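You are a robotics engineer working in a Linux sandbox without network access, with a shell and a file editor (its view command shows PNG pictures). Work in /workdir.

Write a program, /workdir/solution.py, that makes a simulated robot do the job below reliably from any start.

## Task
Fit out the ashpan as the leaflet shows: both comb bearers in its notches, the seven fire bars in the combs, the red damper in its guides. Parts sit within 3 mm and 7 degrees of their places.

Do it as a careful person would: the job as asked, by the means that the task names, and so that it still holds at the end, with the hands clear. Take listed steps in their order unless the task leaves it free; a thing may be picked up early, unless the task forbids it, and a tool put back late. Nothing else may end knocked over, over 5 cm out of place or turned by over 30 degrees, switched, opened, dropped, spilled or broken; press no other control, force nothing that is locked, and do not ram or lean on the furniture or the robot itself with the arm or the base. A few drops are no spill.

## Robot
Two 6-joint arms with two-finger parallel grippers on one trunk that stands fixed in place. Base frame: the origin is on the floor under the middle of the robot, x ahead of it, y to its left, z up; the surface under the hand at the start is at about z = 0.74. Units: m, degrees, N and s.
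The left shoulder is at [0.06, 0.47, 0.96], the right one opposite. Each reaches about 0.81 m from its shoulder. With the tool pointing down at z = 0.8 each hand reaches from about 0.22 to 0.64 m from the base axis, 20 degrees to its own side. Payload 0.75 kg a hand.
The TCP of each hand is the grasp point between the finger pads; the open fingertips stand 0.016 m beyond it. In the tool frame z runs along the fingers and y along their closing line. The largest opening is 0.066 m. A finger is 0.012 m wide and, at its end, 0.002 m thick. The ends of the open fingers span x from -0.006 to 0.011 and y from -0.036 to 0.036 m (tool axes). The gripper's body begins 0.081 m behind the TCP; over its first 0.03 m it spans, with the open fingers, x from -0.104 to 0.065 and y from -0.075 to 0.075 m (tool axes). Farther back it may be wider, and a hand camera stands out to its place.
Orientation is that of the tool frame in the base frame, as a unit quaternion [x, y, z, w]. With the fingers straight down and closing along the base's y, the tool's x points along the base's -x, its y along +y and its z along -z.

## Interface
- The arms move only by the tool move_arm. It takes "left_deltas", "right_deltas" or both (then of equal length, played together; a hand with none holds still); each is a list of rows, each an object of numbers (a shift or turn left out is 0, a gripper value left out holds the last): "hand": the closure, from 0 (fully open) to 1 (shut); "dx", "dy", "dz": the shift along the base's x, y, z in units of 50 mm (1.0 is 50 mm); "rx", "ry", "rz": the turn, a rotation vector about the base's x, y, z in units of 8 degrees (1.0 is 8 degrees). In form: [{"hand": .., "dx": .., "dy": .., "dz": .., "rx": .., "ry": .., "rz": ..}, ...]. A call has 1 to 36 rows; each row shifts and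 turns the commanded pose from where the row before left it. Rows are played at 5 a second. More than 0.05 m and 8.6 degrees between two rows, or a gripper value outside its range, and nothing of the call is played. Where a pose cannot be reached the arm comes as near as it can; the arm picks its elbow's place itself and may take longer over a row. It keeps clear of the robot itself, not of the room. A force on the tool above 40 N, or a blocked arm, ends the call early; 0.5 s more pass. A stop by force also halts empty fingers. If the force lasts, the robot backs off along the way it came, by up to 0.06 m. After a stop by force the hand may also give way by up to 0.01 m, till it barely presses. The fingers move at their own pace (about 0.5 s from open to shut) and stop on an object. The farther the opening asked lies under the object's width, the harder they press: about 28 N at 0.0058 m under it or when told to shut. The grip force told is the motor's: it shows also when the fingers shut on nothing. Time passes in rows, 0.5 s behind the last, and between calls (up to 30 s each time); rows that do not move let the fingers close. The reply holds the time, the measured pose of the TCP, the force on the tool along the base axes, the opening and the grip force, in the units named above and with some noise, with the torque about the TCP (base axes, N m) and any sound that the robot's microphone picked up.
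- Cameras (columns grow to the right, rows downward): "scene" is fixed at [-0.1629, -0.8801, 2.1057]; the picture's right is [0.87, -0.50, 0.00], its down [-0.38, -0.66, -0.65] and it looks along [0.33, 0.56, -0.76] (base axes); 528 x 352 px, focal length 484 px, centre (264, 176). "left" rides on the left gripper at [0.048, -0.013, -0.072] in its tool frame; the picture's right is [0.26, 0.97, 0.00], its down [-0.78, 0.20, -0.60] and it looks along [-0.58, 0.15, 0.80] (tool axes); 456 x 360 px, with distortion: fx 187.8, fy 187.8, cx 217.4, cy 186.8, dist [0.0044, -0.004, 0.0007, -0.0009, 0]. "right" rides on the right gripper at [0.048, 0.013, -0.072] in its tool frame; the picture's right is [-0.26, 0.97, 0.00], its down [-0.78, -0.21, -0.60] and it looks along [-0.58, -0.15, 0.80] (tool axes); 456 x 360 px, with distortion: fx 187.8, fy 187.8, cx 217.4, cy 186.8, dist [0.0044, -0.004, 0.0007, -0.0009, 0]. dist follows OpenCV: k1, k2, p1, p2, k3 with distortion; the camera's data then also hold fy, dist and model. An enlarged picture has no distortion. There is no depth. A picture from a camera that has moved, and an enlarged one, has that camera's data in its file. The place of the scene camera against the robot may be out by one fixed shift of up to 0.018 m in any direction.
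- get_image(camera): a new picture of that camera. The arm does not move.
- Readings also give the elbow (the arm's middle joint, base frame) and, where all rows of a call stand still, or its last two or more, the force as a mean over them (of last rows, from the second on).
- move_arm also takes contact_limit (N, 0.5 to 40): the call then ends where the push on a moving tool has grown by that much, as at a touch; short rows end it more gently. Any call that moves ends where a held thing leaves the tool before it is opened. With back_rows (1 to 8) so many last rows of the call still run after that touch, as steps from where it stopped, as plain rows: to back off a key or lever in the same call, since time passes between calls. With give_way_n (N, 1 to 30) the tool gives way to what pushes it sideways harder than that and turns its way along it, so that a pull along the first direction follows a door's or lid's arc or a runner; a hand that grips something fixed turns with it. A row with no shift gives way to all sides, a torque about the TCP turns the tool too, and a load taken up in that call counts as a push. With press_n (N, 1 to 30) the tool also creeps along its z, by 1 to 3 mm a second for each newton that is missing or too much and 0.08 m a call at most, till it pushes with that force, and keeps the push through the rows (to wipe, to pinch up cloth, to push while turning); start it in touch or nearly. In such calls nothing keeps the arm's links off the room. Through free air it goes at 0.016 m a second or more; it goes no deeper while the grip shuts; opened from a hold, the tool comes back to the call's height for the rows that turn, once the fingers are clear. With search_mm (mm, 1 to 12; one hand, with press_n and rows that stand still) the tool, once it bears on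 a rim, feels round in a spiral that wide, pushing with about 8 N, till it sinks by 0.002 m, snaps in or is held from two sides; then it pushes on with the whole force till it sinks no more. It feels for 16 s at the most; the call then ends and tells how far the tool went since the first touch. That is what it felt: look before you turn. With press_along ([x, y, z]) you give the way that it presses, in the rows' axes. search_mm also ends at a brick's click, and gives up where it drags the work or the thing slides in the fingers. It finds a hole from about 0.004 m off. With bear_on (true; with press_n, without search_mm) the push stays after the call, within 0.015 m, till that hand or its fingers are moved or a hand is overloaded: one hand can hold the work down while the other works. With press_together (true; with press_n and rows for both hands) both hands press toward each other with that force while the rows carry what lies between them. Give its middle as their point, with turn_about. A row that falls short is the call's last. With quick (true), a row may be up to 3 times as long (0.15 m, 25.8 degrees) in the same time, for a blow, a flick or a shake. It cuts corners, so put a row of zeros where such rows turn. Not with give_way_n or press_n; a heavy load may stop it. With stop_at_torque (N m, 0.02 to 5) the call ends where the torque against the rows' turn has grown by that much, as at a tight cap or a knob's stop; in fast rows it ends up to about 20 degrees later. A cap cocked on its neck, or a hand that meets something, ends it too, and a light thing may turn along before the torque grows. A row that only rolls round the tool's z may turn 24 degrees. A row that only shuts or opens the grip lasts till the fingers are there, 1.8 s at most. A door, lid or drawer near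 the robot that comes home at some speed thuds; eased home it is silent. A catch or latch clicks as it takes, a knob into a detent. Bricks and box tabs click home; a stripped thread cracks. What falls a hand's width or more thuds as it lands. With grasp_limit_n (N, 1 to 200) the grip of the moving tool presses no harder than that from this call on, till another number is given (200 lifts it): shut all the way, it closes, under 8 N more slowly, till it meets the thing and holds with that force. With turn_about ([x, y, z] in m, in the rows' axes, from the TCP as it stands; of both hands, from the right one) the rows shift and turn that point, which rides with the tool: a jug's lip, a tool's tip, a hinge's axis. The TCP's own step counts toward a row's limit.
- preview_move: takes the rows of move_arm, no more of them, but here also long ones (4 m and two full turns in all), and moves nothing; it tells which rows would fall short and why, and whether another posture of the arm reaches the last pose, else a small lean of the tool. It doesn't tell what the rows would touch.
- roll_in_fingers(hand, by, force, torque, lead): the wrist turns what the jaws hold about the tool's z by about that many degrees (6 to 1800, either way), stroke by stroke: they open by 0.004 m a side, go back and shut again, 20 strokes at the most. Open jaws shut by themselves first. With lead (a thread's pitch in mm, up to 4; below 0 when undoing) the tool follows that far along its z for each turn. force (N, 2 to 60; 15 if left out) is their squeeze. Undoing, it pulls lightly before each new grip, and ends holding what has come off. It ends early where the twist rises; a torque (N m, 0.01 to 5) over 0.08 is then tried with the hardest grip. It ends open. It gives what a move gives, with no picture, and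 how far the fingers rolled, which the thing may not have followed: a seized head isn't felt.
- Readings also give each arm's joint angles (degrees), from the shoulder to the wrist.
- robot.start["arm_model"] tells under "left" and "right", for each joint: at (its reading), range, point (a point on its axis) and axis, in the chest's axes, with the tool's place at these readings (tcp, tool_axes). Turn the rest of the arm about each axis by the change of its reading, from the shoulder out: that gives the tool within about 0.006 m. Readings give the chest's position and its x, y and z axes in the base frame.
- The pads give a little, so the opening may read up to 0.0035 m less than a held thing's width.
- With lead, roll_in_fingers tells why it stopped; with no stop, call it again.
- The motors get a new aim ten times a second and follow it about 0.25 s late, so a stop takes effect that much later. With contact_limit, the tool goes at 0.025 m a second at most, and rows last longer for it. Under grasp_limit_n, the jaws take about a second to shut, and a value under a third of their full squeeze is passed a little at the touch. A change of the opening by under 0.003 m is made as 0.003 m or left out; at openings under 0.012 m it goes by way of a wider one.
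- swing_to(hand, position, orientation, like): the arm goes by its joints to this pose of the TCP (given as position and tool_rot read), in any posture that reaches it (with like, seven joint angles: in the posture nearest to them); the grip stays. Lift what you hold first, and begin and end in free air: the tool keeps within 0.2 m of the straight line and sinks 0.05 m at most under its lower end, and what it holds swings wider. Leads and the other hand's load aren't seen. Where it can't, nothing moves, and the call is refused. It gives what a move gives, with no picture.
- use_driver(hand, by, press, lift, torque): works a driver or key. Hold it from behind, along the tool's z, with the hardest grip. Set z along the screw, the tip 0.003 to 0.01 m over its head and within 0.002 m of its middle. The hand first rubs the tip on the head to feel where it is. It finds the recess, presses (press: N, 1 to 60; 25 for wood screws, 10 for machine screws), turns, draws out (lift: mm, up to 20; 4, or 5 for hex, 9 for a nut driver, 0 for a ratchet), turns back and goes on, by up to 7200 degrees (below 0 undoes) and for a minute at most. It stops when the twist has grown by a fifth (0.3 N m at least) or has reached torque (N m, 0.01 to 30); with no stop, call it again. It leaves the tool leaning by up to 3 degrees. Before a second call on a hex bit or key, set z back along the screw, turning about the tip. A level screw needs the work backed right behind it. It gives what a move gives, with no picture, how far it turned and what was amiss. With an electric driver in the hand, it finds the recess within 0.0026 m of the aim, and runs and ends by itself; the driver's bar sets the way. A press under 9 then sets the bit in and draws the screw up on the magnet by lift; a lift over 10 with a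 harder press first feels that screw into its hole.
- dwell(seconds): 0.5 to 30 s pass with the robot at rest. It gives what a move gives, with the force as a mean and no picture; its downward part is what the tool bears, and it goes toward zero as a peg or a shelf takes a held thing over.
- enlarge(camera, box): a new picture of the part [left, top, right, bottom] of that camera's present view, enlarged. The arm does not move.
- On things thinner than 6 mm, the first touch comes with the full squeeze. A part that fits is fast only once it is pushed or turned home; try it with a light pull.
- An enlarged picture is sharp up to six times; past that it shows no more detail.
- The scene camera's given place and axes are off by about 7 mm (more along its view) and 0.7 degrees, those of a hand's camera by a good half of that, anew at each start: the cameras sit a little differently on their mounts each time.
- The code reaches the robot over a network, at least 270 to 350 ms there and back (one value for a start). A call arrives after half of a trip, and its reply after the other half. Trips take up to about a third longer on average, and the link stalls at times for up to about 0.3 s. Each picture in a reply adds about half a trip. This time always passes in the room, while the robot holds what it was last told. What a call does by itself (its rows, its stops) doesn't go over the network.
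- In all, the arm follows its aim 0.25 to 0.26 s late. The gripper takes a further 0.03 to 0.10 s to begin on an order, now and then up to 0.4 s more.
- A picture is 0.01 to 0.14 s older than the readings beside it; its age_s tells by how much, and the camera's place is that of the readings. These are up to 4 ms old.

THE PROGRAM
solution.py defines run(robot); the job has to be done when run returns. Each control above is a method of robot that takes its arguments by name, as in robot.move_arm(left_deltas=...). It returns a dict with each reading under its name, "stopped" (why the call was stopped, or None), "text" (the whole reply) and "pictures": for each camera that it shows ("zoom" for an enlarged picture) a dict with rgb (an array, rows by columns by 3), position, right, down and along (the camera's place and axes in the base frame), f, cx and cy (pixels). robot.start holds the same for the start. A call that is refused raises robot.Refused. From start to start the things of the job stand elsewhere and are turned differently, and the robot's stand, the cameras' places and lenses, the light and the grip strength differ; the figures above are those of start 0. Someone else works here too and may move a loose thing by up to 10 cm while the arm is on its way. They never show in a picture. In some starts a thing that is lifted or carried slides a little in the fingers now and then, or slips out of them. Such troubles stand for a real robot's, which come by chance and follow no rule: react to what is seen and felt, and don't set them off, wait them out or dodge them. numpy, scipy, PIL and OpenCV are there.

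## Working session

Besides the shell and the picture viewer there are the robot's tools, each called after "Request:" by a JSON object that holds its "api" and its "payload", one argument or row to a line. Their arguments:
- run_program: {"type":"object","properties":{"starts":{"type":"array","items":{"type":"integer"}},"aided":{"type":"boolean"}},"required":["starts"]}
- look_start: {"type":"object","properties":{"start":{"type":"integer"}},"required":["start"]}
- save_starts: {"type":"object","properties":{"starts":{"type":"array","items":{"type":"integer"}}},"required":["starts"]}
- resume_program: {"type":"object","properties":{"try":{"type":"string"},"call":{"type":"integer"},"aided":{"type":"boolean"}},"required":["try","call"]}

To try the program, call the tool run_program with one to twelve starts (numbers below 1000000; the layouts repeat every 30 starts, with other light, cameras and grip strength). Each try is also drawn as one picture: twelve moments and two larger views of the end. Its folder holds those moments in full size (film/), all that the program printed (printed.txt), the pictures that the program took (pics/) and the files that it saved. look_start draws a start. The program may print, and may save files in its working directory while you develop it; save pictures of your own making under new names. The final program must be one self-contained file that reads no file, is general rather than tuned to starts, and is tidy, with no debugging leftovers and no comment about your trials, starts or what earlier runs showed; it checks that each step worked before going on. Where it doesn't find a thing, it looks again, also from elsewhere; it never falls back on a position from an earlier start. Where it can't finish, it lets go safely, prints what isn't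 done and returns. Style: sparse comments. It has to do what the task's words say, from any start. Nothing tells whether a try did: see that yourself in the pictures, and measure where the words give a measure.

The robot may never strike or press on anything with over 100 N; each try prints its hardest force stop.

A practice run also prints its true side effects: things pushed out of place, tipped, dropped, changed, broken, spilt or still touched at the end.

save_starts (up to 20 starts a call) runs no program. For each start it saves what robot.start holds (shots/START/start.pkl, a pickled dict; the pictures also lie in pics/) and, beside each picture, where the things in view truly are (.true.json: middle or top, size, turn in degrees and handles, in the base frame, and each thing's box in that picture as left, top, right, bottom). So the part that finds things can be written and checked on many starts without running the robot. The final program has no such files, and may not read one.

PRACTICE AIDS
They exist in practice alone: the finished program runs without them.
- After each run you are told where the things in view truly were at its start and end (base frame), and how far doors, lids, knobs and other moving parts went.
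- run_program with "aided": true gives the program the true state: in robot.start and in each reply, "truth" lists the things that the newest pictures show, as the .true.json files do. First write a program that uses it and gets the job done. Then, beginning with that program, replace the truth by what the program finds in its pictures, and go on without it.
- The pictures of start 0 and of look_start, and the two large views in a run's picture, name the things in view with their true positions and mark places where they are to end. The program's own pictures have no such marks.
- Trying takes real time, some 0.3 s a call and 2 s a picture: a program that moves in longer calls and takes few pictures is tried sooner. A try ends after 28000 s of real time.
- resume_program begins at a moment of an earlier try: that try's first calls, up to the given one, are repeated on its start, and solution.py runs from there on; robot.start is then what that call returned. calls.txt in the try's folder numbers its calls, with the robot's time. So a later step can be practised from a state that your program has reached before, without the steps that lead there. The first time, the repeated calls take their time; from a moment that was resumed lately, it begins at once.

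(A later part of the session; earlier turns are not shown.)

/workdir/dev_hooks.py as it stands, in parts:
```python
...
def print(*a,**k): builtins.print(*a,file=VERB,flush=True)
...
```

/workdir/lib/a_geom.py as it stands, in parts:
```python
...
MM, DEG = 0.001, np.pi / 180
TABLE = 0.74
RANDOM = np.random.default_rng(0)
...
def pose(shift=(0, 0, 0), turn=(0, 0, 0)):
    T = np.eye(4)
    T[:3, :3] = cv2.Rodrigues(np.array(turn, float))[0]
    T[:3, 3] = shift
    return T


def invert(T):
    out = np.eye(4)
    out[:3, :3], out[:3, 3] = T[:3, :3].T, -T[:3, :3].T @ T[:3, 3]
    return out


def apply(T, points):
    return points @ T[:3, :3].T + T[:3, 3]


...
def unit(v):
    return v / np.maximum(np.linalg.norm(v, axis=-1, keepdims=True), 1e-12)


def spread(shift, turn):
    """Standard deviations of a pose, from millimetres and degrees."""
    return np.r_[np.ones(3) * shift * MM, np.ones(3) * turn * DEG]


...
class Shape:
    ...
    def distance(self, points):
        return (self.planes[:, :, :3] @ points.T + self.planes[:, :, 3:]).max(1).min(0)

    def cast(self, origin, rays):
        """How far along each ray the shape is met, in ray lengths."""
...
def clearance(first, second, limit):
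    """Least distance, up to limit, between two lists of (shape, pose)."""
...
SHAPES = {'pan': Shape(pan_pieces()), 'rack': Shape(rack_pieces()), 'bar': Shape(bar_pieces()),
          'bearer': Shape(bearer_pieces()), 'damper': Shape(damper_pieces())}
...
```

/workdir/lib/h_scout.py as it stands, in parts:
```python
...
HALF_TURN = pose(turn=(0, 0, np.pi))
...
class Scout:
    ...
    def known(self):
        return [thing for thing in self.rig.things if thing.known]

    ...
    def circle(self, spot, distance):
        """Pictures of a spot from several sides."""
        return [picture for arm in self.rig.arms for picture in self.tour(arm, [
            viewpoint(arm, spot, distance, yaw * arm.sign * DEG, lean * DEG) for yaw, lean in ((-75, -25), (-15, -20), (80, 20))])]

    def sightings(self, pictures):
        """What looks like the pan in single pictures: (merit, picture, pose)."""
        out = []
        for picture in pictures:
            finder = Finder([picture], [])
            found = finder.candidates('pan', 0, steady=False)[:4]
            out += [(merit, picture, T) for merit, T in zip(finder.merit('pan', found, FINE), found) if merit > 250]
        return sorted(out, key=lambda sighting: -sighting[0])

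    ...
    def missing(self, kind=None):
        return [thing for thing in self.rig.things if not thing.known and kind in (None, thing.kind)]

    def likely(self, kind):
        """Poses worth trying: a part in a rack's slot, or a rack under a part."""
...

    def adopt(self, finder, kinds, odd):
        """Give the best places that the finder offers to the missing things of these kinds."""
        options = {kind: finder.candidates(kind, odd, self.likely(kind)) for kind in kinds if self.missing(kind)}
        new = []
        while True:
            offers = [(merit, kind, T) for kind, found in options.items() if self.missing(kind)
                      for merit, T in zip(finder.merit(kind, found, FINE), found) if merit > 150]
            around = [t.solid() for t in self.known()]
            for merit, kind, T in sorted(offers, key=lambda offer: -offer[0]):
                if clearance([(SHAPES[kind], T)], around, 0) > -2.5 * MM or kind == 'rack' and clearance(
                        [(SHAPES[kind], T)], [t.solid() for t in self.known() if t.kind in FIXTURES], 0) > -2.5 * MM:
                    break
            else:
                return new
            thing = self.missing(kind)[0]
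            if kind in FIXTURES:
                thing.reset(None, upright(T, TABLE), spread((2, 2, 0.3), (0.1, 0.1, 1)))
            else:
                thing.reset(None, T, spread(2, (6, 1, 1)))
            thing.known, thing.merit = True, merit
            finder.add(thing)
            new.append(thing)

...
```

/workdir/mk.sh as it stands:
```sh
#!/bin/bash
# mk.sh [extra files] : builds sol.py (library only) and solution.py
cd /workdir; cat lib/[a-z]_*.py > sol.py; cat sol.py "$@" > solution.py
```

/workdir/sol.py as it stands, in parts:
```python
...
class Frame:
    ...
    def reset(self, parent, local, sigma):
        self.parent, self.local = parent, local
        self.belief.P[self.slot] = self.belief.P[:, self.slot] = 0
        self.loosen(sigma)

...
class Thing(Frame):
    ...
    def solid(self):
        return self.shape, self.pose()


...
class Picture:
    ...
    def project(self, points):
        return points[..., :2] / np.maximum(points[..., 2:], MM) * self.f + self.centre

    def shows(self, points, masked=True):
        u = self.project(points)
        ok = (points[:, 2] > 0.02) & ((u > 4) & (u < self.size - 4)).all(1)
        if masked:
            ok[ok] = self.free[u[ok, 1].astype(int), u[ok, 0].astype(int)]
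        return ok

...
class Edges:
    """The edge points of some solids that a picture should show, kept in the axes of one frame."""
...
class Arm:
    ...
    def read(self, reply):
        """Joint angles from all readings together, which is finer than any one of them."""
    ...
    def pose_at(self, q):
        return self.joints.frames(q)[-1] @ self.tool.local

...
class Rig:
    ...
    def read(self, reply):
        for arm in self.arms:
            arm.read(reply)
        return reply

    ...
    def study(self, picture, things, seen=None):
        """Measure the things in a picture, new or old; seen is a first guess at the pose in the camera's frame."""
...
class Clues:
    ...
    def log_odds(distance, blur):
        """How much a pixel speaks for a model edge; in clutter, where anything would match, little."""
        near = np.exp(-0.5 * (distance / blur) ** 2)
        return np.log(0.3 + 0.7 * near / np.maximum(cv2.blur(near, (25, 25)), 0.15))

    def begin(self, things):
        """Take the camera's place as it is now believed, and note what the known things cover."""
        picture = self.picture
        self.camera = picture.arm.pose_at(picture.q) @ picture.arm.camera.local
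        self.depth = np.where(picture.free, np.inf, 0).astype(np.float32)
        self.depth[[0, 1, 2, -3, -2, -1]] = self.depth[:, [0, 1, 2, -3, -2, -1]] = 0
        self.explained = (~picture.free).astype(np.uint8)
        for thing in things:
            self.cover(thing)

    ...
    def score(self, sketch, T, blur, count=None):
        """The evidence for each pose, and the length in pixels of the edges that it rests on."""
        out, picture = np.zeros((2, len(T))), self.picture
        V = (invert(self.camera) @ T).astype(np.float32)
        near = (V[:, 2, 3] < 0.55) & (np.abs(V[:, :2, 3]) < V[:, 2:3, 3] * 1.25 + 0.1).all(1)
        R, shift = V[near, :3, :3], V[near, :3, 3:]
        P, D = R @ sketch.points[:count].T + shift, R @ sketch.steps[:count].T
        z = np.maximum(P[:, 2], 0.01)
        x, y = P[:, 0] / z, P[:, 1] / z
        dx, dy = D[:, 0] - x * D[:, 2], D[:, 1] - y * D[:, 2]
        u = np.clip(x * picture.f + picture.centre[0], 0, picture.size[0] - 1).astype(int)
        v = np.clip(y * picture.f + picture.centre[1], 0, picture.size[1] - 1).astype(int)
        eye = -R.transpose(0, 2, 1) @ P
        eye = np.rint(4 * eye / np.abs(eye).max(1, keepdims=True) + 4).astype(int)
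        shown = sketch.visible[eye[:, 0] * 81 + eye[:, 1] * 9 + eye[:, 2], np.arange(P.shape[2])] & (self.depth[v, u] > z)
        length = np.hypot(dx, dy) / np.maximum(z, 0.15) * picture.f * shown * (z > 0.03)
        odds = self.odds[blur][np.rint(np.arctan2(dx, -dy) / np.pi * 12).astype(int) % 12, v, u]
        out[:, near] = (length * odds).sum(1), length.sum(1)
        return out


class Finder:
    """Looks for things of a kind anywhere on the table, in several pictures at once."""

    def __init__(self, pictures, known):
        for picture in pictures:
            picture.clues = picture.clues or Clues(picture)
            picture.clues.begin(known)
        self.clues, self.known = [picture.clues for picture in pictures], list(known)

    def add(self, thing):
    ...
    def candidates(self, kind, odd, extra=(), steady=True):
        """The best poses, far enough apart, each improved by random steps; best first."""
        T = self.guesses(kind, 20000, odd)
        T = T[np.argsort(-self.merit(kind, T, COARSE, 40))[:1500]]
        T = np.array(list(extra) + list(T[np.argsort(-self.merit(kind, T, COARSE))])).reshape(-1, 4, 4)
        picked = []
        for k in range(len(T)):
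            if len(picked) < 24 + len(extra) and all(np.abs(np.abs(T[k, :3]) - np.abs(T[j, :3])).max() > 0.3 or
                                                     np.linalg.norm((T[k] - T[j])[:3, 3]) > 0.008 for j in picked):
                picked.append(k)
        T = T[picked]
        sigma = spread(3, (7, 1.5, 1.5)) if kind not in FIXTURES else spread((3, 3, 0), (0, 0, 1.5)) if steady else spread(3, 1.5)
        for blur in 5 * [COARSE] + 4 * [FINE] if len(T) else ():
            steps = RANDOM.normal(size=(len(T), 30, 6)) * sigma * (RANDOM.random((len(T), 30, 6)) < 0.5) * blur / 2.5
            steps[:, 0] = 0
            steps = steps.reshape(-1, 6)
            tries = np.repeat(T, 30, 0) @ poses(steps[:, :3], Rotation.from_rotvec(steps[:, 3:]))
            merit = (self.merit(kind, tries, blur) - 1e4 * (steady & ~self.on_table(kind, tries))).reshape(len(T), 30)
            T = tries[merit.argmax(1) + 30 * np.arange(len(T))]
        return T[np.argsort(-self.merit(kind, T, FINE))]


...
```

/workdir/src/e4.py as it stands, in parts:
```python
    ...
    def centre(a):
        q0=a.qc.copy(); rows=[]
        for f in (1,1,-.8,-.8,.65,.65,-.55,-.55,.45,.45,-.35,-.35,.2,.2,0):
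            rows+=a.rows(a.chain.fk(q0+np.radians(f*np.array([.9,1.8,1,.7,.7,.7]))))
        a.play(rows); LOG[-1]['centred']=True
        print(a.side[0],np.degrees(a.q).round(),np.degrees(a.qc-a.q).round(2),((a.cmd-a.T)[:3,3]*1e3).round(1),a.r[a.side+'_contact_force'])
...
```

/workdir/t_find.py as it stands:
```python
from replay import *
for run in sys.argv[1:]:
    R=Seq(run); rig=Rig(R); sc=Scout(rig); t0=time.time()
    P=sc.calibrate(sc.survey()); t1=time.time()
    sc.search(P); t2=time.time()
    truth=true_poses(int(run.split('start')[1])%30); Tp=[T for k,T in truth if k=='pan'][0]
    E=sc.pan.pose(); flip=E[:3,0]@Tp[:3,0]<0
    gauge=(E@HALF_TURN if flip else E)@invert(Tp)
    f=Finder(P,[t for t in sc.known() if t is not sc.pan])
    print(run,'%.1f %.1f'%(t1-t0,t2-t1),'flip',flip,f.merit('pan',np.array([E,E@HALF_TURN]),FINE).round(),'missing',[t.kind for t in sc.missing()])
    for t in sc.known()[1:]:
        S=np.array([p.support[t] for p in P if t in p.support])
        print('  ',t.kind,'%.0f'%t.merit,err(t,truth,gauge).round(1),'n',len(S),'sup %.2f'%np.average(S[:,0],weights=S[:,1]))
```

```bash
cd /workdir && cat > lib/f_find.py <<'E'


# ---------------------------------------------------------------- finding things

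# How things rest when level: roll about the long axis in degrees, and height of the lowest point over the table in mm.
RESTS = {'pan': [(0, 0)], 'rack': [(0, 0)], 'bar': [(0, 0), (0, 10), (0, 10), (82, 0), (82, 28), (0, 34)],
         'bearer': [(0, 0), (0, 22), (90, 0), (90, 28)], 'damper': [(0, 8), (0, 8), (90, 0), (90, 8)]}
FIXTURES = 'pan', 'rack'
COARSE, FINE = 2.2, 1.1


def poses(shifts, turns):
    T = np.tile(np.eye(4), (len(shifts), 1, 1))
    T[:, :3, :3], T[:, :3, 3] = turns, shifts
    return T


class Sketch:
    """A coarse model, quick to try at many poses: points on edges, past their ends, and inside for the colour."""

    def __init__(self, kind):
        shape, self.layer = SHAPES[kind], 12 + list(SHAPES).index(kind)
        convex = np.flatnonzero(shape.convex)
        keep = convex[np.argsort(shape.rank[convex])[:240 if kind in FIXTURES else 120]]
        points, steps = shape.points[keep], shape.steps[keep] * len(convex) / len(keep)
        eyes = 10 * unit(np.array(list(itertools.product(range(-4, 5), repeat=3))) + (0.03, 0.02, 0.01))
        visible = np.array([shape.cast(eye, points - eye) > 1 - 4e-5 for eye in eyes])
        level = np.abs(unit(steps))[:, :2 if kind in FIXTURES else 1].max(1) > 0.999
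        self.lines = np.c_[points, steps][level]
        ends = level & (np.abs(points[:, 0]) > shape.high[0] - 0.02) & (kind not in FIXTURES)
        inside = RANDOM.uniform(shape.low, shape.high, (3000, 3))
        inside = inside[shape.distance(inside) < 0][:30]
        order = RANDOM.permutation(len(points) + ends.sum() + len(inside))
        past = points[ends] + np.sign(points[ends]) * (0.024, 0, 0)
        self.points = np.vstack([points, past, inside])[order].astype(np.float32)
        self.steps = np.vstack([steps, steps[ends], 0 * inside])[order].astype(np.float32)
        self.sign = np.r_[np.ones(len(points)), np.full(len(past), -1.5), np.ones(len(inside))][order]
        self.inner = order >= len(points) + len(past)
        self.visible = np.c_[visible, visible[:, ends], np.ones((len(eyes), len(inside)), bool)][:, order]
        corners = np.vstack(shape.pieces)
        self.corners = corners[ConvexHull(corners).vertices]


SKETCHES = {kind: Sketch(kind) for kind in SHAPES}


class Clues:
    """What one picture offers to a search: straight segments, and odds for edges of each direction and for colours."""

    def __init__(self, picture):
        self.picture = picture
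        self.begin([])
        gx, gy = (cv2.Sobel(picture.log, -1, *order) / 8 for order in ((1, 0), (0, 1)))
        distances = [self.distance_to_edges(gx, gy, k * np.pi / 12) for k in range(12)]
        colours = self.colour_odds()
        self.odds = {blur: np.array([self.edge_odds(d, blur) for d in distances] + colours, np.float16) for blur in (COARSE, FINE)}
        grey = picture.log.mean(2), picture.log[..., 0] - picture.log[..., 1] + 4
        found = [cv2.createLineSegmentDetector().detect(np.clip((g - 3.2) * 100, 0, 255).astype(np.uint8))[0] for g in grey]
        ends = np.vstack([np.zeros((0, 1, 4))] + [f for f in found if f is not None]).reshape(-1, 2, 2) + 0.5
        self.segments = ends[np.linalg.norm(ends[:, 1] - ends[:, 0], axis=1) > 12]

    @staticmethod
    def distance_to_edges(gx, gy, angle):
        c, s = np.cos(angle), np.sin(angle)
        y, x = np.mgrid[-3:4, -3:4]
        kernel = np.exp(-0.5 * ((c * x + s * y) / 0.4) ** 2 - 0.5 * ((c * y - s * x) / 1.5) ** 2)
        across, along = (np.linalg.norm(cv2.filter2D(g.astype(np.float32), -1, kernel / kernel.sum()), axis=2)
                         for g in (c * gx + s * gy, c * gy - s * gx))
        ridge = across >= cv2.dilate(across, ((np.abs(c * y - s * x) < 0.5) & (np.hypot(x, y) < 1.5)).astype(np.uint8))
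        edge = ridge & (across > 0.025) & (across > 3 * along)
        return cv2.distanceTransform((~edge).astype(np.uint8), cv2.DIST_L2, 3)

    @staticmethod
    def edge_odds(distance, blur):
        """How much a pixel speaks for a model edge; in clutter, where anything would match, little."""
        near = np.exp(-0.5 * (distance / blur) ** 2)
        return np.log(0.3 + 0.7 * near / np.maximum(cv2.blur(near, (25, 25)), 0.15))

    def colour_odds(self):
        """Colours count against the bare table, which takes out the camera's cast."""
        picture = self.picture
        tone = cv2.blur(picture.log, (2, 2)) @ np.array([[1, 1, 1 / 3], [0, -1, 1 / 3], [-1, 0, 1 / 3]])
        spots = apply(invert(self.camera), np.mgrid[0.24:0.6:0.01, -0.33:0.55:0.01, TABLE:TABLE + 0.5].reshape(3, -1).T)
        u, v = picture.project(spots[picture.shows(spots)]).astype(int).T
        if len(u) < 30:
            return [np.zeros(picture.free.shape)] * len(SHAPES)
        sample = tone[v, u]
        yellow, red, light = (tone - np.median(sample[sample[:, 2] >= np.percentile(sample[:, 2], 60)], 0)).transpose(2, 0, 1)
        fits = {'pan': (yellow < -0.1) & (light < 0), 'rack': (yellow > -0.05) & (light < -0.15),
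                'bar': (yellow < -0.05) & (light < 0.05) & (light > -1.5), 'damper': red > 0.1,
                'bearer': ((np.abs(yellow) > 0.04) | (np.abs(light) > 0.25)) & (red < 0.2)}
        return [np.where(fits[kind], 0.1 if kind == 'bearer' else 0.4, -1.5) for kind in SHAPES]

    def begin(self, things):
        """Take the camera's place as it is now believed, and note what the known things cover."""
        picture = self.picture
        self.camera = picture.arm.pose_at(picture.q) @ picture.arm.camera.local
        self.depth = np.where(picture.free, np.inf, 0).astype(np.float32)
        self.depth[[0, 1, 2, -3, -2, -1]] = self.depth[:, [0, 1, 2, -3, -2, -1]] = 0
        self.explained = (~picture.free).astype(np.uint8)
        for thing in things:
            self.cover(thing)

    def rays(self, pixels):
        flat = (pixels - self.picture.centre) / self.picture.f
        return np.concatenate([flat, np.ones_like(flat[..., :1])], -1)

    def cover(self, thing):
        T = invert(thing.pose()) @ self.camera
        grid = np.mgrid[1:self.picture.size[0]:2, 1:self.picture.size[1]:2].T
        depth = thing.shape.cast(T[:3, 3], self.rays(grid).reshape(-1, 3) @ T[:3, :3].T).reshape(grid.shape[:2])
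        depth = cv2.erode(np.kron(depth, np.ones((2, 2))).astype(np.float32), np.ones((3, 3), np.uint8))
        self.depth = np.minimum(self.depth, depth - 4 * MM)
        points = apply(invert(T), Edges(self.picture, invert(T), [(thing.shape, np.eye(4))], []).points)
        for u in self.picture.project(points).astype(int).tolist():
            cv2.circle(self.explained, u, 2, 1, -1)

    def leads(self):
        """For each segment: the eye, the rays through both ends, and how much of it is not yet explained."""
        t = np.linspace(0.05, 0.95, 10)[:, None, None]
        u = np.clip((self.segments[:, 0] * t + self.segments[:, 1] * (1 - t)).astype(int), 0, self.picture.size - 1)
        fresh = 1 - self.explained[u[..., 1], u[..., 0]].mean(0)
        rays = self.rays(self.segments) @ self.camera[:3, :3].T
        weight = np.linalg.norm(self.segments[:, 1] - self.segments[:, 0], axis=1) * fresh * (fresh > 0.3)
        return np.c_[np.tile(self.camera[:3, 3], (len(rays), 1)), rays.reshape(-1, 6), weight]

    def score(self, sketch, T, blur, count=None):
        """The evidence for each pose, and the length in pixels of the edges that it rests on."""
        out, picture, inner = np.zeros((2, len(T))), self.picture, sketch.inner[:count]
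        V = (invert(self.camera) @ T).astype(np.float32)
        near = (V[:, 2, 3] < 0.55) & (np.abs(V[:, :2, 3]) < V[:, 2:3, 3] * 1.25 + 0.1).all(1)
        R, shift = V[near, :3, :3], V[near, :3, 3:]
        P, D = R @ sketch.points[:count].T + shift, R @ sketch.steps[:count].T
        z = np.maximum(P[:, 2], 0.01)
        x, y = P[:, 0] / z, P[:, 1] / z
        dx, dy = D[:, 0] - x * D[:, 2], D[:, 1] - y * D[:, 2]
        u = np.clip(x * picture.f + picture.centre[0], 0, picture.size[0] - 1).astype(int)
        v = np.clip(y * picture.f + picture.centre[1], 0, picture.size[1] - 1).astype(int)
        eye = -R.transpose(0, 2, 1) @ P
        eye = np.rint(4 * eye / np.abs(eye).max(1, keepdims=True) + 4).astype(int)
        shown = sketch.visible[eye[:, 0] * 81 + eye[:, 1] * 9 + eye[:, 2], np.arange(len(inner))] & (self.depth[v, u] > z)
        length = (np.hypot(dx, dy) + 8 * MM * inner) / np.maximum(z, 0.15) * picture.f * shown * (z > 0.03)
        layer = np.where(inner, sketch.layer, np.rint(np.arctan2(dx, -dy) / np.pi * 12).astype(int) % 12)
        out[:, near] = (length * self.odds[blur][layer, v, u]) @ sketch.sign[:count], length.sum(1)
        return out


class Finder:
    """Looks for things of a kind anywhere on the table, in several pictures at once."""

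    def __init__(self, pictures, known):
        for picture in pictures:
            picture.clues = picture.clues or Clues(picture)
            picture.clues.begin(known)
        self.clues = [picture.clues for picture in pictures]

    def add(self, thing):
        for clues in self.clues:
            clues.cover(thing)

    def evidence(self, kind, T, blur=FINE, count=None):
        return sum(clues.score(SKETCHES[kind], T, blur, count) for clues in self.clues)

    def guesses(self, kind, n, askew):
        """Poses that lay a long edge of the model along a segment; askew, the thing may lie anyhow."""
        sketch, leads = SKETCHES[kind], np.vstack([clues.leads() for clues in self.clues])
        leads = leads[(leads[:, [5, 8]] < -0.2).all(1) & (leads[:, 9] > 0)]
        if not len(leads):
            return np.zeros((0, 4, 4))
        lead, line = RANDOM.choice(leads, n, p=leads[:, 9] / leads[:, 9].sum()), RANDOM.choice(sketch.lines, n)
        odd = RANDOM.random((3, n)) < np.array([[0.2 + 0.7 * askew], [0.6 * askew], [0.5 * askew]]) * (kind not in FIXTURES)
        roll, level = RANDOM.choice(RESTS[kind], n).T
        level = np.where(odd[0], RANDOM.uniform(0, 65, n), level) * MM
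        roll = np.where(odd[1], RANDOM.uniform(0, 180, n), roll) * DEG * RANDOM.choice((-1, 1), n)
        rest = Rotation.from_euler('zx', np.c_[np.arctan2(line[:, 4], line[:, 3]) + RANDOM.choice((0, np.pi), n), roll])
        corners, point = rest.as_matrix() @ sketch.corners.T, rest.apply(line[:, :3])
        low, high = corners.min(2), corners.max(2)
        height = TABLE + level + point[:, 2] - low[:, 2]
        a, b = (lead[:, :3] + ray * ((h - lead[:, 2]) / ray[:, 2])[:, None]
                for ray, h in ((lead[:, 3:6], height), (lead[:, 6:9], height + odd[2] * RANDOM.normal(0, 0.02, n))))
        slack, way = high[:, 0] - low[:, 0] - np.linalg.norm(b - a, axis=1), unit(b - a)
        point[:, 0] = low[:, 0] + slack * np.clip(RANDOM.uniform(-0.6, 1.6, n), 0, 1)
        turn = Rotation.from_euler('yz', np.c_[-np.arcsin(way[:, 2]), np.arctan2(way[:, 1], way[:, 0])])
        T = poses(a - turn.apply(point), (turn * rest).as_matrix())
        return T[(slack > -0.02) & self.on_table(kind, T)]

    @staticmethod
    def on_table(kind, T):
        lowest = (T[:, 2, :3] @ SKETCHES[kind].corners.T).min(1) + T[:, 2, 3] - TABLE
        return (T[:, 0, 3] > 0.15) & (T[:, 0, 3] < 0.8) & (np.abs(T[:, 1, 3]) < 0.7) & (lowest > -0.004) & (lowest < 0.075)

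    def candidates(self, kind, askew, extra=()):
        """The best poses, far enough apart, each improved by random steps; best first."""
        T = self.guesses(kind, 20000, askew)
        T = T[np.argsort(-self.evidence(kind, T, COARSE, 40)[0])[:1200]]
        T = T[np.argsort(-self.evidence(kind, T, COARSE)[0])]
        picked = list(extra)
        for U in T:
            if len(picked) < 24 + len(extra) and all(np.linalg.norm((U - V)[:3, 3]) > 0.008 or
                                                     np.abs(np.abs(U) - np.abs(V)).max() > 0.3 for V in picked):
                picked.append(U)
        T, fixture = np.array(picked).reshape(-1, 4, 4), kind in FIXTURES
        sigma = np.r_[spread((3, 3, 3 * (askew or not fixture)), np.array([1.5 if fixture else 8, 1.5, 1.5]) * askew), 1.5 * DEG]
        for blur in 6 * [COARSE] + 4 * [FINE] if len(T) else ():
            steps = RANDOM.normal(size=(24 * len(T), 7)) * sigma * (RANDOM.random((24 * len(T), 7)) < 0.5) * blur / 2.5
            steps[::24] = 0
            old, wobble = np.repeat(T, 24, 0), Rotation.from_rotvec(steps[:, 3:6]).as_matrix()
            tries = poses(old[:, :3, 3] + steps[:, :3], Rotation.from_euler('z', steps[:, 6:]).as_matrix() @ old[:, :3, :3] @ wobble)
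            merit = self.evidence(kind, tries, blur)[0] - 1e4 * ~(fixture | self.on_table(kind, tries))
            T = tries[merit.reshape(-1, 24).argmax(1) + 24 * np.arange(len(T))]
        return T[np.argsort(-self.evidence(kind, T)[0])]
E
python - <<'E'
s=open('lib/h_scout.py').read()
s=s.replace("finder.candidates('pan', 0, steady=False)[:4]","finder.candidates('pan', askew=True)[:4]").replace("finder.merit('pan', found, FINE)","finder.evidence('pan', found)[0]")
s=s[:s.index("    def adopt(")]+'''    def adopt(self, finder, kinds):
        """Give the best places that the finder offers to the missing things of these kinds."""
        options = [(kind, askew, finder.candidates(kind, askew, () if askew else self.likely(kind)))
                   for kind in kinds if self.missing(kind) for askew in ((False,) if kind in FIXTURES else (False, True))]
        new = []
        while True:
            offers = [(merit * (0.8 if askew else 1), merit / length, kind, askew, T) for kind, askew, found in options if self.missing(kind)
                      for merit, length, T in zip(*finder.evidence(kind, found), found) if merit > 150]
            for merit, ratio, kind, askew, T in sorted(offers, key=lambda offer: -offer[0]):
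                around = [t.solid() for t in self.known() if kind not in FIXTURES or t.kind in FIXTURES]
                if clearance([(SHAPES[kind], T)], around, 0) > -2.5 * MM:
                    break
            else:
                self.rest = offers
                return new
            thing = self.missing(kind)[0]
            thing.reset(None, T, spread((2, 2, 0.3), (0.1, 0.1, 1)) if kind in FIXTURES else spread(2, (5 if askew else 2, 1, 1)))
            thing.known, thing.merit = True, (merit, ratio, askew)
            finder.add(thing)
            new.append(thing)

    def search(self, pictures):
        for _ in range(3):
            if self.missing():
                finder = Finder(pictures, self.known())
                new = [t for kinds in (['pan'], ['bar', 'bearer', 'damper'], ['rack']) for t in self.adopt(finder, kinds)]
                for picture in pictures:
                    self.rig.study(picture, new)
'''
open('lib/h_scout.py','w').write(s)
s=open('t_find.py').read()
s=s.replace("f.merit('pan',np.array([E,E@HALF_TURN]),FINE)","f.evidence('pan',np.array([E,E@HALF_TURN]))[0]").replace("'%.0f'%t.merit","'%.0f %.2f %d'%t.merit")
s+='''    f=Finder(P,sc.known())
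    for kind in ('bar','bearer','damper','rack'):
        for askew in (False,True)[:1+(kind!='rack')]:
            C=f.candidates(kind,askew); m,l=f.evidence(kind,C); print('   false',kind,askew,[('%.0f %.2f'%(a,a/b),T[:3,3].round(2).tolist()) for a,b,T in zip(m[:2],l,C)])
'''
open('t_find.py','w').write(s)
E
./mk.sh; python t_find.py 017_start30 017_start31 017_start38 017_start40
```

```text
017_start30 11.2 17.0 flip False [7687. 6290.] missing []
   rack 2402 0.44 0 [-0.1  1.3  0.3 -0.1 -0.   0.2] n 16 sup 0.52
   rack 2304 0.48 0 [-0.3  0.1 -0.4  0.1  0.1 -0.2] n 15 sup 0.56
   bearer 2953 0.44 0 [-0.1  0.1 -0.1  0.4 -0.1  0. ] n 12 sup 0.59
   bearer 2774 0.44 0 [ 0.  -0.2 -0.2 -0.2 -0.   0.1] n 13 sup 0.57
   bar 4247 0.65 0 [ 0.1  0.1  0.3 -0.6  0.1  0. ] n 14 sup 0.88
   bar 4173 0.68 0 [ 0.   0.1  0.1 -1.2  0.1  0.1] n 13 sup 0.78
   bar 3827 0.67 0 [-0.   0.1 -0.2 -1.1 -0.1  0. ] n 14 sup 0.84
   bar 3514 0.59 0 [-0.4  0.  -0.3  1.9 -0.1 -0. ] n 12 sup 0.78
   bar 3371 0.63 0 [-0.4 -0.2 -0.6  0.5 -0.1  0.1] n 12 sup 0.79
   bar 3277 0.64 0 [  0.    0.1  -0.4 -11.7  -0.6   0.1] n 12 sup 0.77
   bar 1718 1.69 0 [-0.2  0.3 -0.6 11.  -0.1 -0.1] n 13 sup 0.65
   damper 2525 0.54 0 [-0.7  3.5 -0.9 -8.  -1.6  0.1] n 13 sup 0.56
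   false bar False [('2209 0.65', [0.3, 0.37, 0.77]), ('2121 0.60', [0.31, 0.36, 0.77])]
   false bar True [('2361 0.67', [0.3, 0.36, 0.77]), ('2285 0.62', [0.31, 0.36, 0.77])]
   false bearer False [('1037 1.39', [0.39, 0.23, 0.77]), ('994 1.02', [0.33, 0.18, 0.77])]
   false bearer True [('1277 1.18', [0.4, -0.14, 0.77]), ('1028 0.35', [0.75, 0.1, 0.78])]
   false damper False [('961 0.38', [0.4, -0.27, 0.82]), ('957 0.39', [0.4, -0.27, 0.82])]
   false damper True [('975 0.43', [0.4, -0.27, 0.82]), ('962 0.43', [0.4, -0.27, 0.82])]
   false rack False [('241 0.34', [0.4, -0.2, 0.74]), ('236 0.29', [0.4, -0.2, 0.74])]
017_start31 10.7 17.1 flip True [4935. 7193.] missing []
   rack 1983 0.37 0 [-0.8  0.2  0.2 -0.6  0.2 -0. ] n 14 sup 0.57
   rack 1764 0.39 0 [-0.2  0.3  1.   0.3 -0.2  0.1] n 16 sup 0.58
   bearer 2866 0.42 0 [ 0.4 -0.6  0.6 -0.2  0.3  0.2] n 12 sup 0.60
   bearer 2581 0.39 0 [ 0.5 -0.7  0.8  0.1  0.1  0.2] n 14 sup 0.55
   bar 4005 0.65 0 [-0.2  0.5  0.7 -0.1 -0.   0.1] n 15 sup 0.84
   bar 3693 0.67 0 [-0.2  0.6  0.6  0.4 -0.1  0. ] n 12 sup 0.86
   bar 3100 0.59 0 [-0.7  0.2 -0.2  1.8  0.1  0.1] n 11 sup 0.84
   bar 3011 0.54 0 [-0.6  0.2 -0.3  1.1  0.2  0.1] n 12 sup 0.79
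   bar 2904 0.56 0 [-0.6  0.2 -0.4  0.8 -0.1  0.1] n 12 sup 0.82
   bar 2743 0.60 0 [ 0.8 -0.2 -0.3 -1.1 -0.   0.1] n 11 sup 0.87
   bar 1715 0.21 0 [-27.8 -47.3  19.6   0.2   0.2   7.2] n 16 sup 0.39
   damper 2028 0.46 0 [ 0.3 -0.7  1.8  6.4  2.1  0.6] n 12 sup 0.51
   false bar False [('1647 0.28', [0.36, -0.02, 0.8]), ('1540 0.40', [0.37, -0.03, 0.78])]
   false bar True [('1685 0.38', [0.38, -0.03, 0.75]), ('1601 0.28', [0.36, -0.02, 0.8])]
   false bearer False [('1887 0.88', [0.36, -0.03, 0.79]), ('1756 0.82', [0.36, -0.04, 0.79])]
   false bearer True [('1774 0.79', [0.36, -0.03, 0.79]), ('1610 0.21', [0.6, 0.05, 0.74])]
   false damper False [('711 0.52', [0.34, -0.22, 0.81]), ('705 0.69', [0.34, -0.21, 0.82])]
   false damper True [('674 0.94', [0.34, -0.21, 0.81]), ('632 0.90', [0.34, -0.21, 0.81])]
   false rack False [('147 0.20', [0.32, 0.26, 0.74]), ('119 0.29', [0.33, 0.26, 0.74])]
017_start38 8.8 13.1 flip False [8697. 5569.] missing []
   rack 3094 0.46 0 [ 1.   1.4  0.7  0.  -0.3 -0.1] n 16 sup 0.55
   rack 2276 0.50 0 [ 0.7  0.5  0.5 -0.  -0.2 -0.1] n 13 sup 0.56
   bearer 1978 0.36 0 [ 0.5  1.4  0.3  0.1 -0.3  0. ] n 12 sup 0.50
   bearer 1311 0.32 0 [ 0.4  1.5  0.6  0.3 -0.3  0.2] n 10 sup 0.56
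   bar 3518 0.72 0 [  1.2   0.9  -0.3 -13.9  -0.3  -0. ] n 12 sup 0.64
   bar 3270 0.70 0 [-0.4 -0.1  0.9  2.1  0.4  0. ] n 11 sup 0.81
   bar 3212 0.68 0 [-0.6  0.   0.8  1.   0.2 -0. ] n 12 sup 0.85
   bar 2987 0.65 0 [-0.2 -1.1  0.8  2.9 -2.  -0.1] n 11 sup 0.83
   bar 2916 0.65 0 [-0.5  0.   0.7  0.7  0.2 -0. ] n 12 sup 0.78
   bar 2682 0.68 0 [-0.3  0.1  0.6  0.4  0.2 -0. ] n 10 sup 0.80
   bar 1442 1.60 0 [-0.5 -1.1  0.4  0.5  0.1  0.1] n 12 sup 0.87
   damper 1562 0.54 0 [-0.9 -2.1  1.6  3.2  0.4 -0.3] n 8 sup 0.59
   false bar False [('1648 0.56', [0.63, 0.37, 0.77]), ('1617 0.56', [0.63, 0.36, 0.77])]
   false bar True [('1842 0.61', [0.64, 0.37, 0.77]), ('1751 0.59', [0.63, 0.36, 0.77])]
   false bearer False [('1055 0.90', [0.32, 0.03, 0.77]), ('1019 1.13', [0.44, -0.12, 0.77])]
   false bearer True [('1122 0.27', [0.74, -0.06, 0.75]), ('851 0.33', [0.52, -0.03, 0.75])]
   false damper False [('489 1.34', [0.53, 0.07, 0.74]), ('474 1.02', [0.44, -0.22, 0.81])]
   false damper True [('593 0.54', [0.46, -0.14, 0.75]), ('513 0.60', [0.42, -0.14, 0.75])]
   false rack False [('147 0.19', [0.44, 0.25, 0.74]), ('28 0.04', [0.45, 0.25, 0.74])]
017_start40 10.7 17.1 flip False [7074. 3889.] missing []
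   rack 2190 0.54 0 [ 2.6 -0.2  0.2  0.1 -0.1  0.5] n 14 sup 0.55
   rack 1972 0.38 0 [-0.8 -0.1  0.2  0.2 -0.1  0.3] n 15 sup 0.49
   bearer 2993 0.46 0 [-0.9  0.2 -0.1  0.2 -0.1  0.4] n 12 sup 0.58
   bearer 2088 0.35 0 [-1.1  0.2 -0.1 -1.  -0.1  0.4] n 12 sup 0.50
   bar 4243 0.66 0 [-1.9  0.2  0.3  1.3  0.1  0.4] n 12 sup 0.87
   bar 3993 0.64 0 [ 2.  -0.3  0.4 -1.4  0.1  0.3] n 12 sup 0.81
   bar 3799 0.57 0 [ 0.4 -0.2 -0.2  0.5 -0.   0.4] n 14 sup 0.80
   bar 3716 0.64 0 [-4.9 -0.3  0.4 -1.5  0.3  0.3] n 13 sup 0.77
   bar 3580 0.65 0 [-2.2  0.1  0.5  1.4  0.1  0.4] n 12 sup 0.82
   bar 3521 0.61 0 [-1.5  0.3  0.5  1.6  0.   0.5] n 13 sup 0.83
   bar 3062 0.53 0 [ -0.8  -0.   -0.3 -13.1  -0.8   0.4] n 14 sup 0.68
   damper 1871 0.51 0 [ 1.3 -0.4 -1.1  0.6  0.3 -0.4] n 10 sup 0.57
   false bar False [('1851 0.64', [0.34, 0.21, 0.78]), ('1675 0.77', [0.34, 0.28, 0.78])]
   false bar True [('1506 0.91', [0.34, 0.31, 0.78]), ('1397 0.93', [0.34, 0.29, 0.74])]
   false bearer False [('1109 0.78', [0.36, 0.05, 0.74]), ('1094 0.98', [0.34, 0.28, 0.77])]
   false bearer True [('1206 1.18', [0.34, 0.28, 0.77]), ('1130 0.49', [0.34, 0.24, 0.77])]
   false damper False [('640 0.33', [0.33, -0.22, 0.82]), ('639 0.34', [0.53, 0.62, 0.74])]
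   false damper True [('613 0.40', [0.33, -0.22, 0.82]), ('530 0.31', [0.34, -0.22, 0.82])]
   false rack False [('261 0.30', [0.34, 0.25, 0.74]), ('179 0.29', [0.33, -0.16, 0.74])]
```

```bash
cd /workdir && cat mk.sh && wc -l lib/*.py old_j_job.py *.py && cat lib/a_geom.py
```

```text
#!/bin/bash
# mk.sh [extra files] : builds sol.py (library only) and solution.py
cd /workdir; cat lib/[a-z]_*.py > sol.py; cat sol.py "$@" > solution.py
   208 lib/a_geom.py
   229 lib/b_belief.py
   173 lib/c_arm.py
    97 lib/d_rig.py
    61 lib/e_route.py
   211 lib/f_find.py
   143 lib/g_plan.py
   136 lib/h_scout.py
   110 old_j_job.py
    15 an1.py
    26 an2.py
    28 an3.py
    11 an4.py
    15 an5.py
     6 an6.py
     9 an7.py
    23 cal1.py
    40 cal2.py
    16 chk1.py
    98 dev_ba.py
    67 dev_ba2.py
    13 dev_ba3.py
   150 dev_cad.py
    53 dev_hooks.py
    23 dev_rect.py
    19 dev_truth.py
    25 devlog.py
    26 fing1.py
    72 fing2.py
    22 hand_ov.py
     1 layouts.py
    14 mktruth.py
    16 mont.py
   110 old_j_job.py
     6 ov.py
    18 plot.py
    46 replay.py
  1258 sol.py
  1258 solution.py
    24 t_col.py
    19 t_cover.py
    30 t_ekf.py
    17 t_find.py
    13 t_find2.py
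    14 t_pan.py
    21 t_plan.py
    11 tools_layouts.py
    15 x_first.py
    18 x_second.py
    22 x_servo.py
    20 x_servo2.py
    32 x_servo3.py
    30 x_servo4.py
     5 x_stock.py
    24 x_survey.py
  5167 total
"""Fit out the ashpan: two comb bearers, seven fire bars, then the damper.

Models of the parts are matched to the edges in the hand cameras' pictures. One Kalman filter holds the
places of all things and the errors of both arms, so every look also calibrates the arm that took it.
"""
import itertools

import cv2
import numpy as np
from scipy.linalg import block_diag
from scipy.ndimage import maximum_filter1d
from scipy.optimize import linear_sum_assignment
from scipy.spatial import ConvexHull, cKDTree
from scipy.spatial.transform import Rotation

MM, DEG = 0.001, np.pi / 180
TABLE = 0.74
RANDOM = np.random.default_rng(0)


class Setback(Exception):
    """A step did not work; the job takes a new look and plans again."""


# ---------------------------------------------------------------- poses

def pose(shift=(0, 0, 0), turn=(0, 0, 0)):
    T = np.eye(4)
    T[:3, :3] = cv2.Rodrigues(np.array(turn, float))[0]
    T[:3, 3] = shift
    return T


def invert(T):
    out = np.eye(4)
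    out[:3, :3], out[:3, 3] = T[:3, :3].T, -T[:3, :3].T @ T[:3, 3]
    return out


def apply(T, points):
    return points @ T[:3, :3].T + T[:3, 3]


def raised(T, height):
    return pose((0, 0, height)) @ T


def step_between(A, B):
    """Shift and rotation vector, in the outer axes, that take pose A to pose B."""
    return np.r_[B[:3, 3] - A[:3, 3], Rotation.from_matrix(B[:3, :3] @ A[:3, :3].T).as_rotvec()]


def adjoint(T):
    R, out = T[:3, :3], np.zeros((6, 6))
    out[:3, :3] = out[3:, 3:] = R
    out[:3, 3:] = np.cross(T[:3, 3], R.T).T
    return out


def unit(v):
    return v / np.maximum(np.linalg.norm(v, axis=-1, keepdims=True), 1e-12)


def spread(shift, turn):
    """Standard deviations of a pose, from millimetres and degrees."""
    return np.r_[np.ones(3) * shift * MM, np.ones(3) * turn * DEG]


# ---------------------------------------------------------------- shapes, as unions of convex pieces in mm

class Shape:
    def __init__(self, pieces, spacing=2 * MM):
        self.pieces = [np.array(p, float) * MM for p in pieces]
        planes, lines = [], []
        for v in self.pieces:
            faces = ConvexHull(v).equations
            faces = faces[np.unique(faces.round(5), axis=0, return_index=True)[1]]
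            on = np.abs(v @ faces[:, :3].T + faces[:, 3]) < 1e-7
            planes.append(faces)
            lines += [(v[i], v[j]) for i, j in itertools.combinations(range(len(v)), 2) if (on[i] & on[j]).sum() > 1]
        most = max(map(len, planes))
        self.planes = np.array([np.vstack([f] + [f[:1]] * (most - len(f))) for f in planes])
        self.low, self.high = np.vstack(self.pieces).min(0), np.vstack(self.pieces).max(0)
        self.sample_edges(lines, spacing)

    def sample_edges(self, lines, spacing):
        around = (np.arange(24)[:, None] + 0.37) * np.pi / 12
        rows = []
        for k, (a, b) in enumerate(lines):
            n = max(1, round(np.linalg.norm(b - a) / spacing))
            along = unit(b - a)
            across = unit(np.cross(along, (0.3, 0.5, 0.8)))
            ring = 0.05 * MM * (np.cos(around) * across + np.sin(around) * np.cross(along, across))
            points = a + (np.arange(n)[:, None] + 0.5) / n * (b - a)
            solid = (self.distance((points[:, None] + ring).reshape(-1, 3)) < 1e-9).reshape(n, 24).sum(1)
            rows += [np.r_[p, (b - a) / n, k, s] for p, s in zip(points, solid) if s < 24 and abs(s - 12) > 1]
        rows = np.array(rows)
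        rows = rows[np.sort(np.unique(rows[:, :3].round(4), axis=0, return_index=True)[1])]
        self.points, self.steps, self.line, self.convex = rows[:, :3], rows[:, 3:6], rows[:, 6], rows[:, 7] < 12
        self.rank = np.arange(len(rows)) * 0.618034 % 1
        self.cloud = np.vstack([self.points[self.convex][::2]] + self.pieces)

    def distance(self, points):
        return (self.planes[:, :, :3] @ points.T + self.planes[:, :, 3:]).max(1).min(0)

    def cast(self, origin, rays):
        """How far along each ray the shape is met, in ray lengths."""
        out = np.full(len(rays), np.inf)
        with np.errstate(all='ignore'):
            a, b = (self.low - origin) / rays, (self.high - origin) / rays
            near = np.minimum(a, b).max(1) <= np.maximum(a, b).min(1)
            slope = self.planes[:, :, :3] @ rays[near].T
            t = -(self.planes[:, :, :3] @ origin + self.planes[:, :, 3])[:, :, None] / slope
        enter, leave = np.where(slope < 0, t, -np.inf).max(1), np.where(slope >= 0, t, np.inf).min(1)
        out[near] = np.where((enter < leave) & (enter > 0), enter, np.inf).min(0)
        return out


def clearance(first, second, limit):
    """Least distance, up to limit, between two lists of (shape, pose)."""
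    for (a, A), (b, B) in itertools.product(first, second):
        centres = apply(A, (a.low + a.high) / 2) - apply(B, (b.low + b.high) / 2)
        if np.linalg.norm(centres) - (np.linalg.norm(a.high - a.low) + np.linalg.norm(b.high - b.low)) / 2 > limit:
            continue
        for mover, solid, T in ((a, b, invert(B) @ A), (b, a, invert(A) @ B)):
            points = apply(T, mover.cloud)
            points = points[((points > solid.low - limit) & (points < solid.high + limit)).all(1)]
            if len(points):
                limit = min(limit, solid.distance(points).min())
    return limit


def box(x0, x1, y0, y1, z0, z1):
    return np.array(list(itertools.product((x0, x1), (y0, y1), (z0, z1))), float)


def slab_xz(outline, y0, y1):
    return np.array([(x, y, z) for x, z in outline for y in (y0, y1)], float)


def slab_yz(outline, x0, x1):
    return np.array([(x, y, z) for y, z in outline for x in (x0, x1)], float)


def mirrored(pieces, axis):
    return pieces + [p * np.where(np.arange(3) == axis, -1, 1) for p in pieces]


def teeth(slots, end, floor, top, narrow, wide):
    """Outlines of the teeth that stand between tapered slots."""
    feet = [-end] + [s + d for s in slots for d in (-narrow, narrow)] + [end]
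    tops = [-end] + [s + d for s in slots for d in (-wide, wide)] + [end]
    return [[(feet[i], floor), (feet[i + 1], floor), (tops[i + 1], top), (tops[i], top)] for i in range(0, len(feet), 2)]


def pan_pieces():
    side = [box(78.2, 81, -91, 91, 0, 40), box(48.2, 78.2, -91, -88.2, 12, 38.6),
            box(58, 66, -95.6, -91, 3.8, 42), box(51, 66, -98.1, -95.6, 3.8, 43.5)]
    side += mirrored([slab_yz([(69.8, 40), (91, 40), (91, 50), (71.2, 50), (69.8, 48.3)], 78.2, 81)], 1)
    side.append(slab_yz([(s * y, z) for y, z in ((60.2, 40), (60.2, 48.3), (58.8, 50)) for s in (-1, 1)], 78.2, 81))
    return mirrored(side, 0) + [box(-78.2, 78.2, -88.2, 88.2, 0, 3), box(-78.2, 78.2, 88.2, 91, 0, 50),
                                box(-78.2, 78.2, -91, -88.2, 0, 12), box(-78.2, 78.2, -91, -88.2, 38.6, 50),
                                box(-66, 66, -98.1, -91, 0, 3.8)]


def bar_pieces():
    outlines = [(85, 0), (85, 15)], [(60, 15), (57, 22.5), (28.5, 26.6), (3, 28)]
    return [[(a * x, b * (6 - z / 7), -z) for x, z in o for a in (-1, 1) for b in (-1, 1)] for o in outlines]


def bearer_pieces():
    back = [box(-88, 88, -4, 4, -14.5, -9), slab_xz([(-76.8, -14.5), (76.8, -14.5), (72.6, -25), (-72.6, -25)], -4, 4)]
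    return back + [slab_xz(t, -4, 4) for t in teeth(range(-63, 64, 21), 88, -9, 0, 4.5, 6.9)]


def damper_pieces():
    plate = [(s * x, z) for x, z in ((57, -24), (57, -64), (53.5, -68)) for s in (-1, 1)]
    return [slab_xz(plate, -1.5, 1.5), box(-16, 16, -1.5, 1.5, -24, 0)]


RACK_SLOTS = range(-66, 67, 33)
IN_RACK = {'bar': 38, 'bearer': 47, 'damper': 76}


def rack_pieces():
    rail = [box(62, 70, -78, 78, 8, 22)] + [slab_yz(t, 62, 70) for t in teeth(RACK_SLOTS, 78, 22, 28, 4.2, 6.2)]
    return mirrored(rail, 0) + [box(-76, 76, -80, 80, 0, 8)]


def finger_pieces(side):
    wedge = [(x, y, 16) for x in (-1.2, 8.6) for y in (0, 1.8)] + [(x, y, -34) for x in (-19.1, 18.7) for y in (5, 23.8)]
    return [np.array(wedge) * (1, side, 1)]


def knuckle_pieces(side):
    layers = (-24, -15, 15, 6, 23), (-33, -20, 22, 6, 33), (-45, -24, 24, 7, 39), (-81, -24, 22, 7, 39)
    return [[(x, side * y, z) for z, x0, x1, y0, y1 in layers for x in (x0, x1) for y in (y0, y1)]]


SHAPES = {'pan': Shape(pan_pieces()), 'rack': Shape(rack_pieces()), 'bar': Shape(bar_pieces()),
          'bearer': Shape(bearer_pieces()), 'damper': Shape(damper_pieces())}
FINGERS = {s: Shape(finger_pieces(s)) for s in (-1, 1)}
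KNUCKLES = {s: Shape(knuckle_pieces(s), 4 * MM) for s in (-1, 1)}
PALM = Shape([box(-28, 28, -75, 75, -112, -81), box(28, 70, -25, 25, -102, -70), box(-115, -25, -25, 25, -162, -98),
              box(-30, 30, -30, 30, -225, -112)], 4 * MM)
FOREARM = Shape([box(-25, 300, -32, 32, -25, 25)], 8 * MM)
UPPER_ARM = Shape([box(-25, 75, -35, 35, -25, 320)], 8 * MM)
TIP = np.array([3.7, 0, 16]) * MM
```

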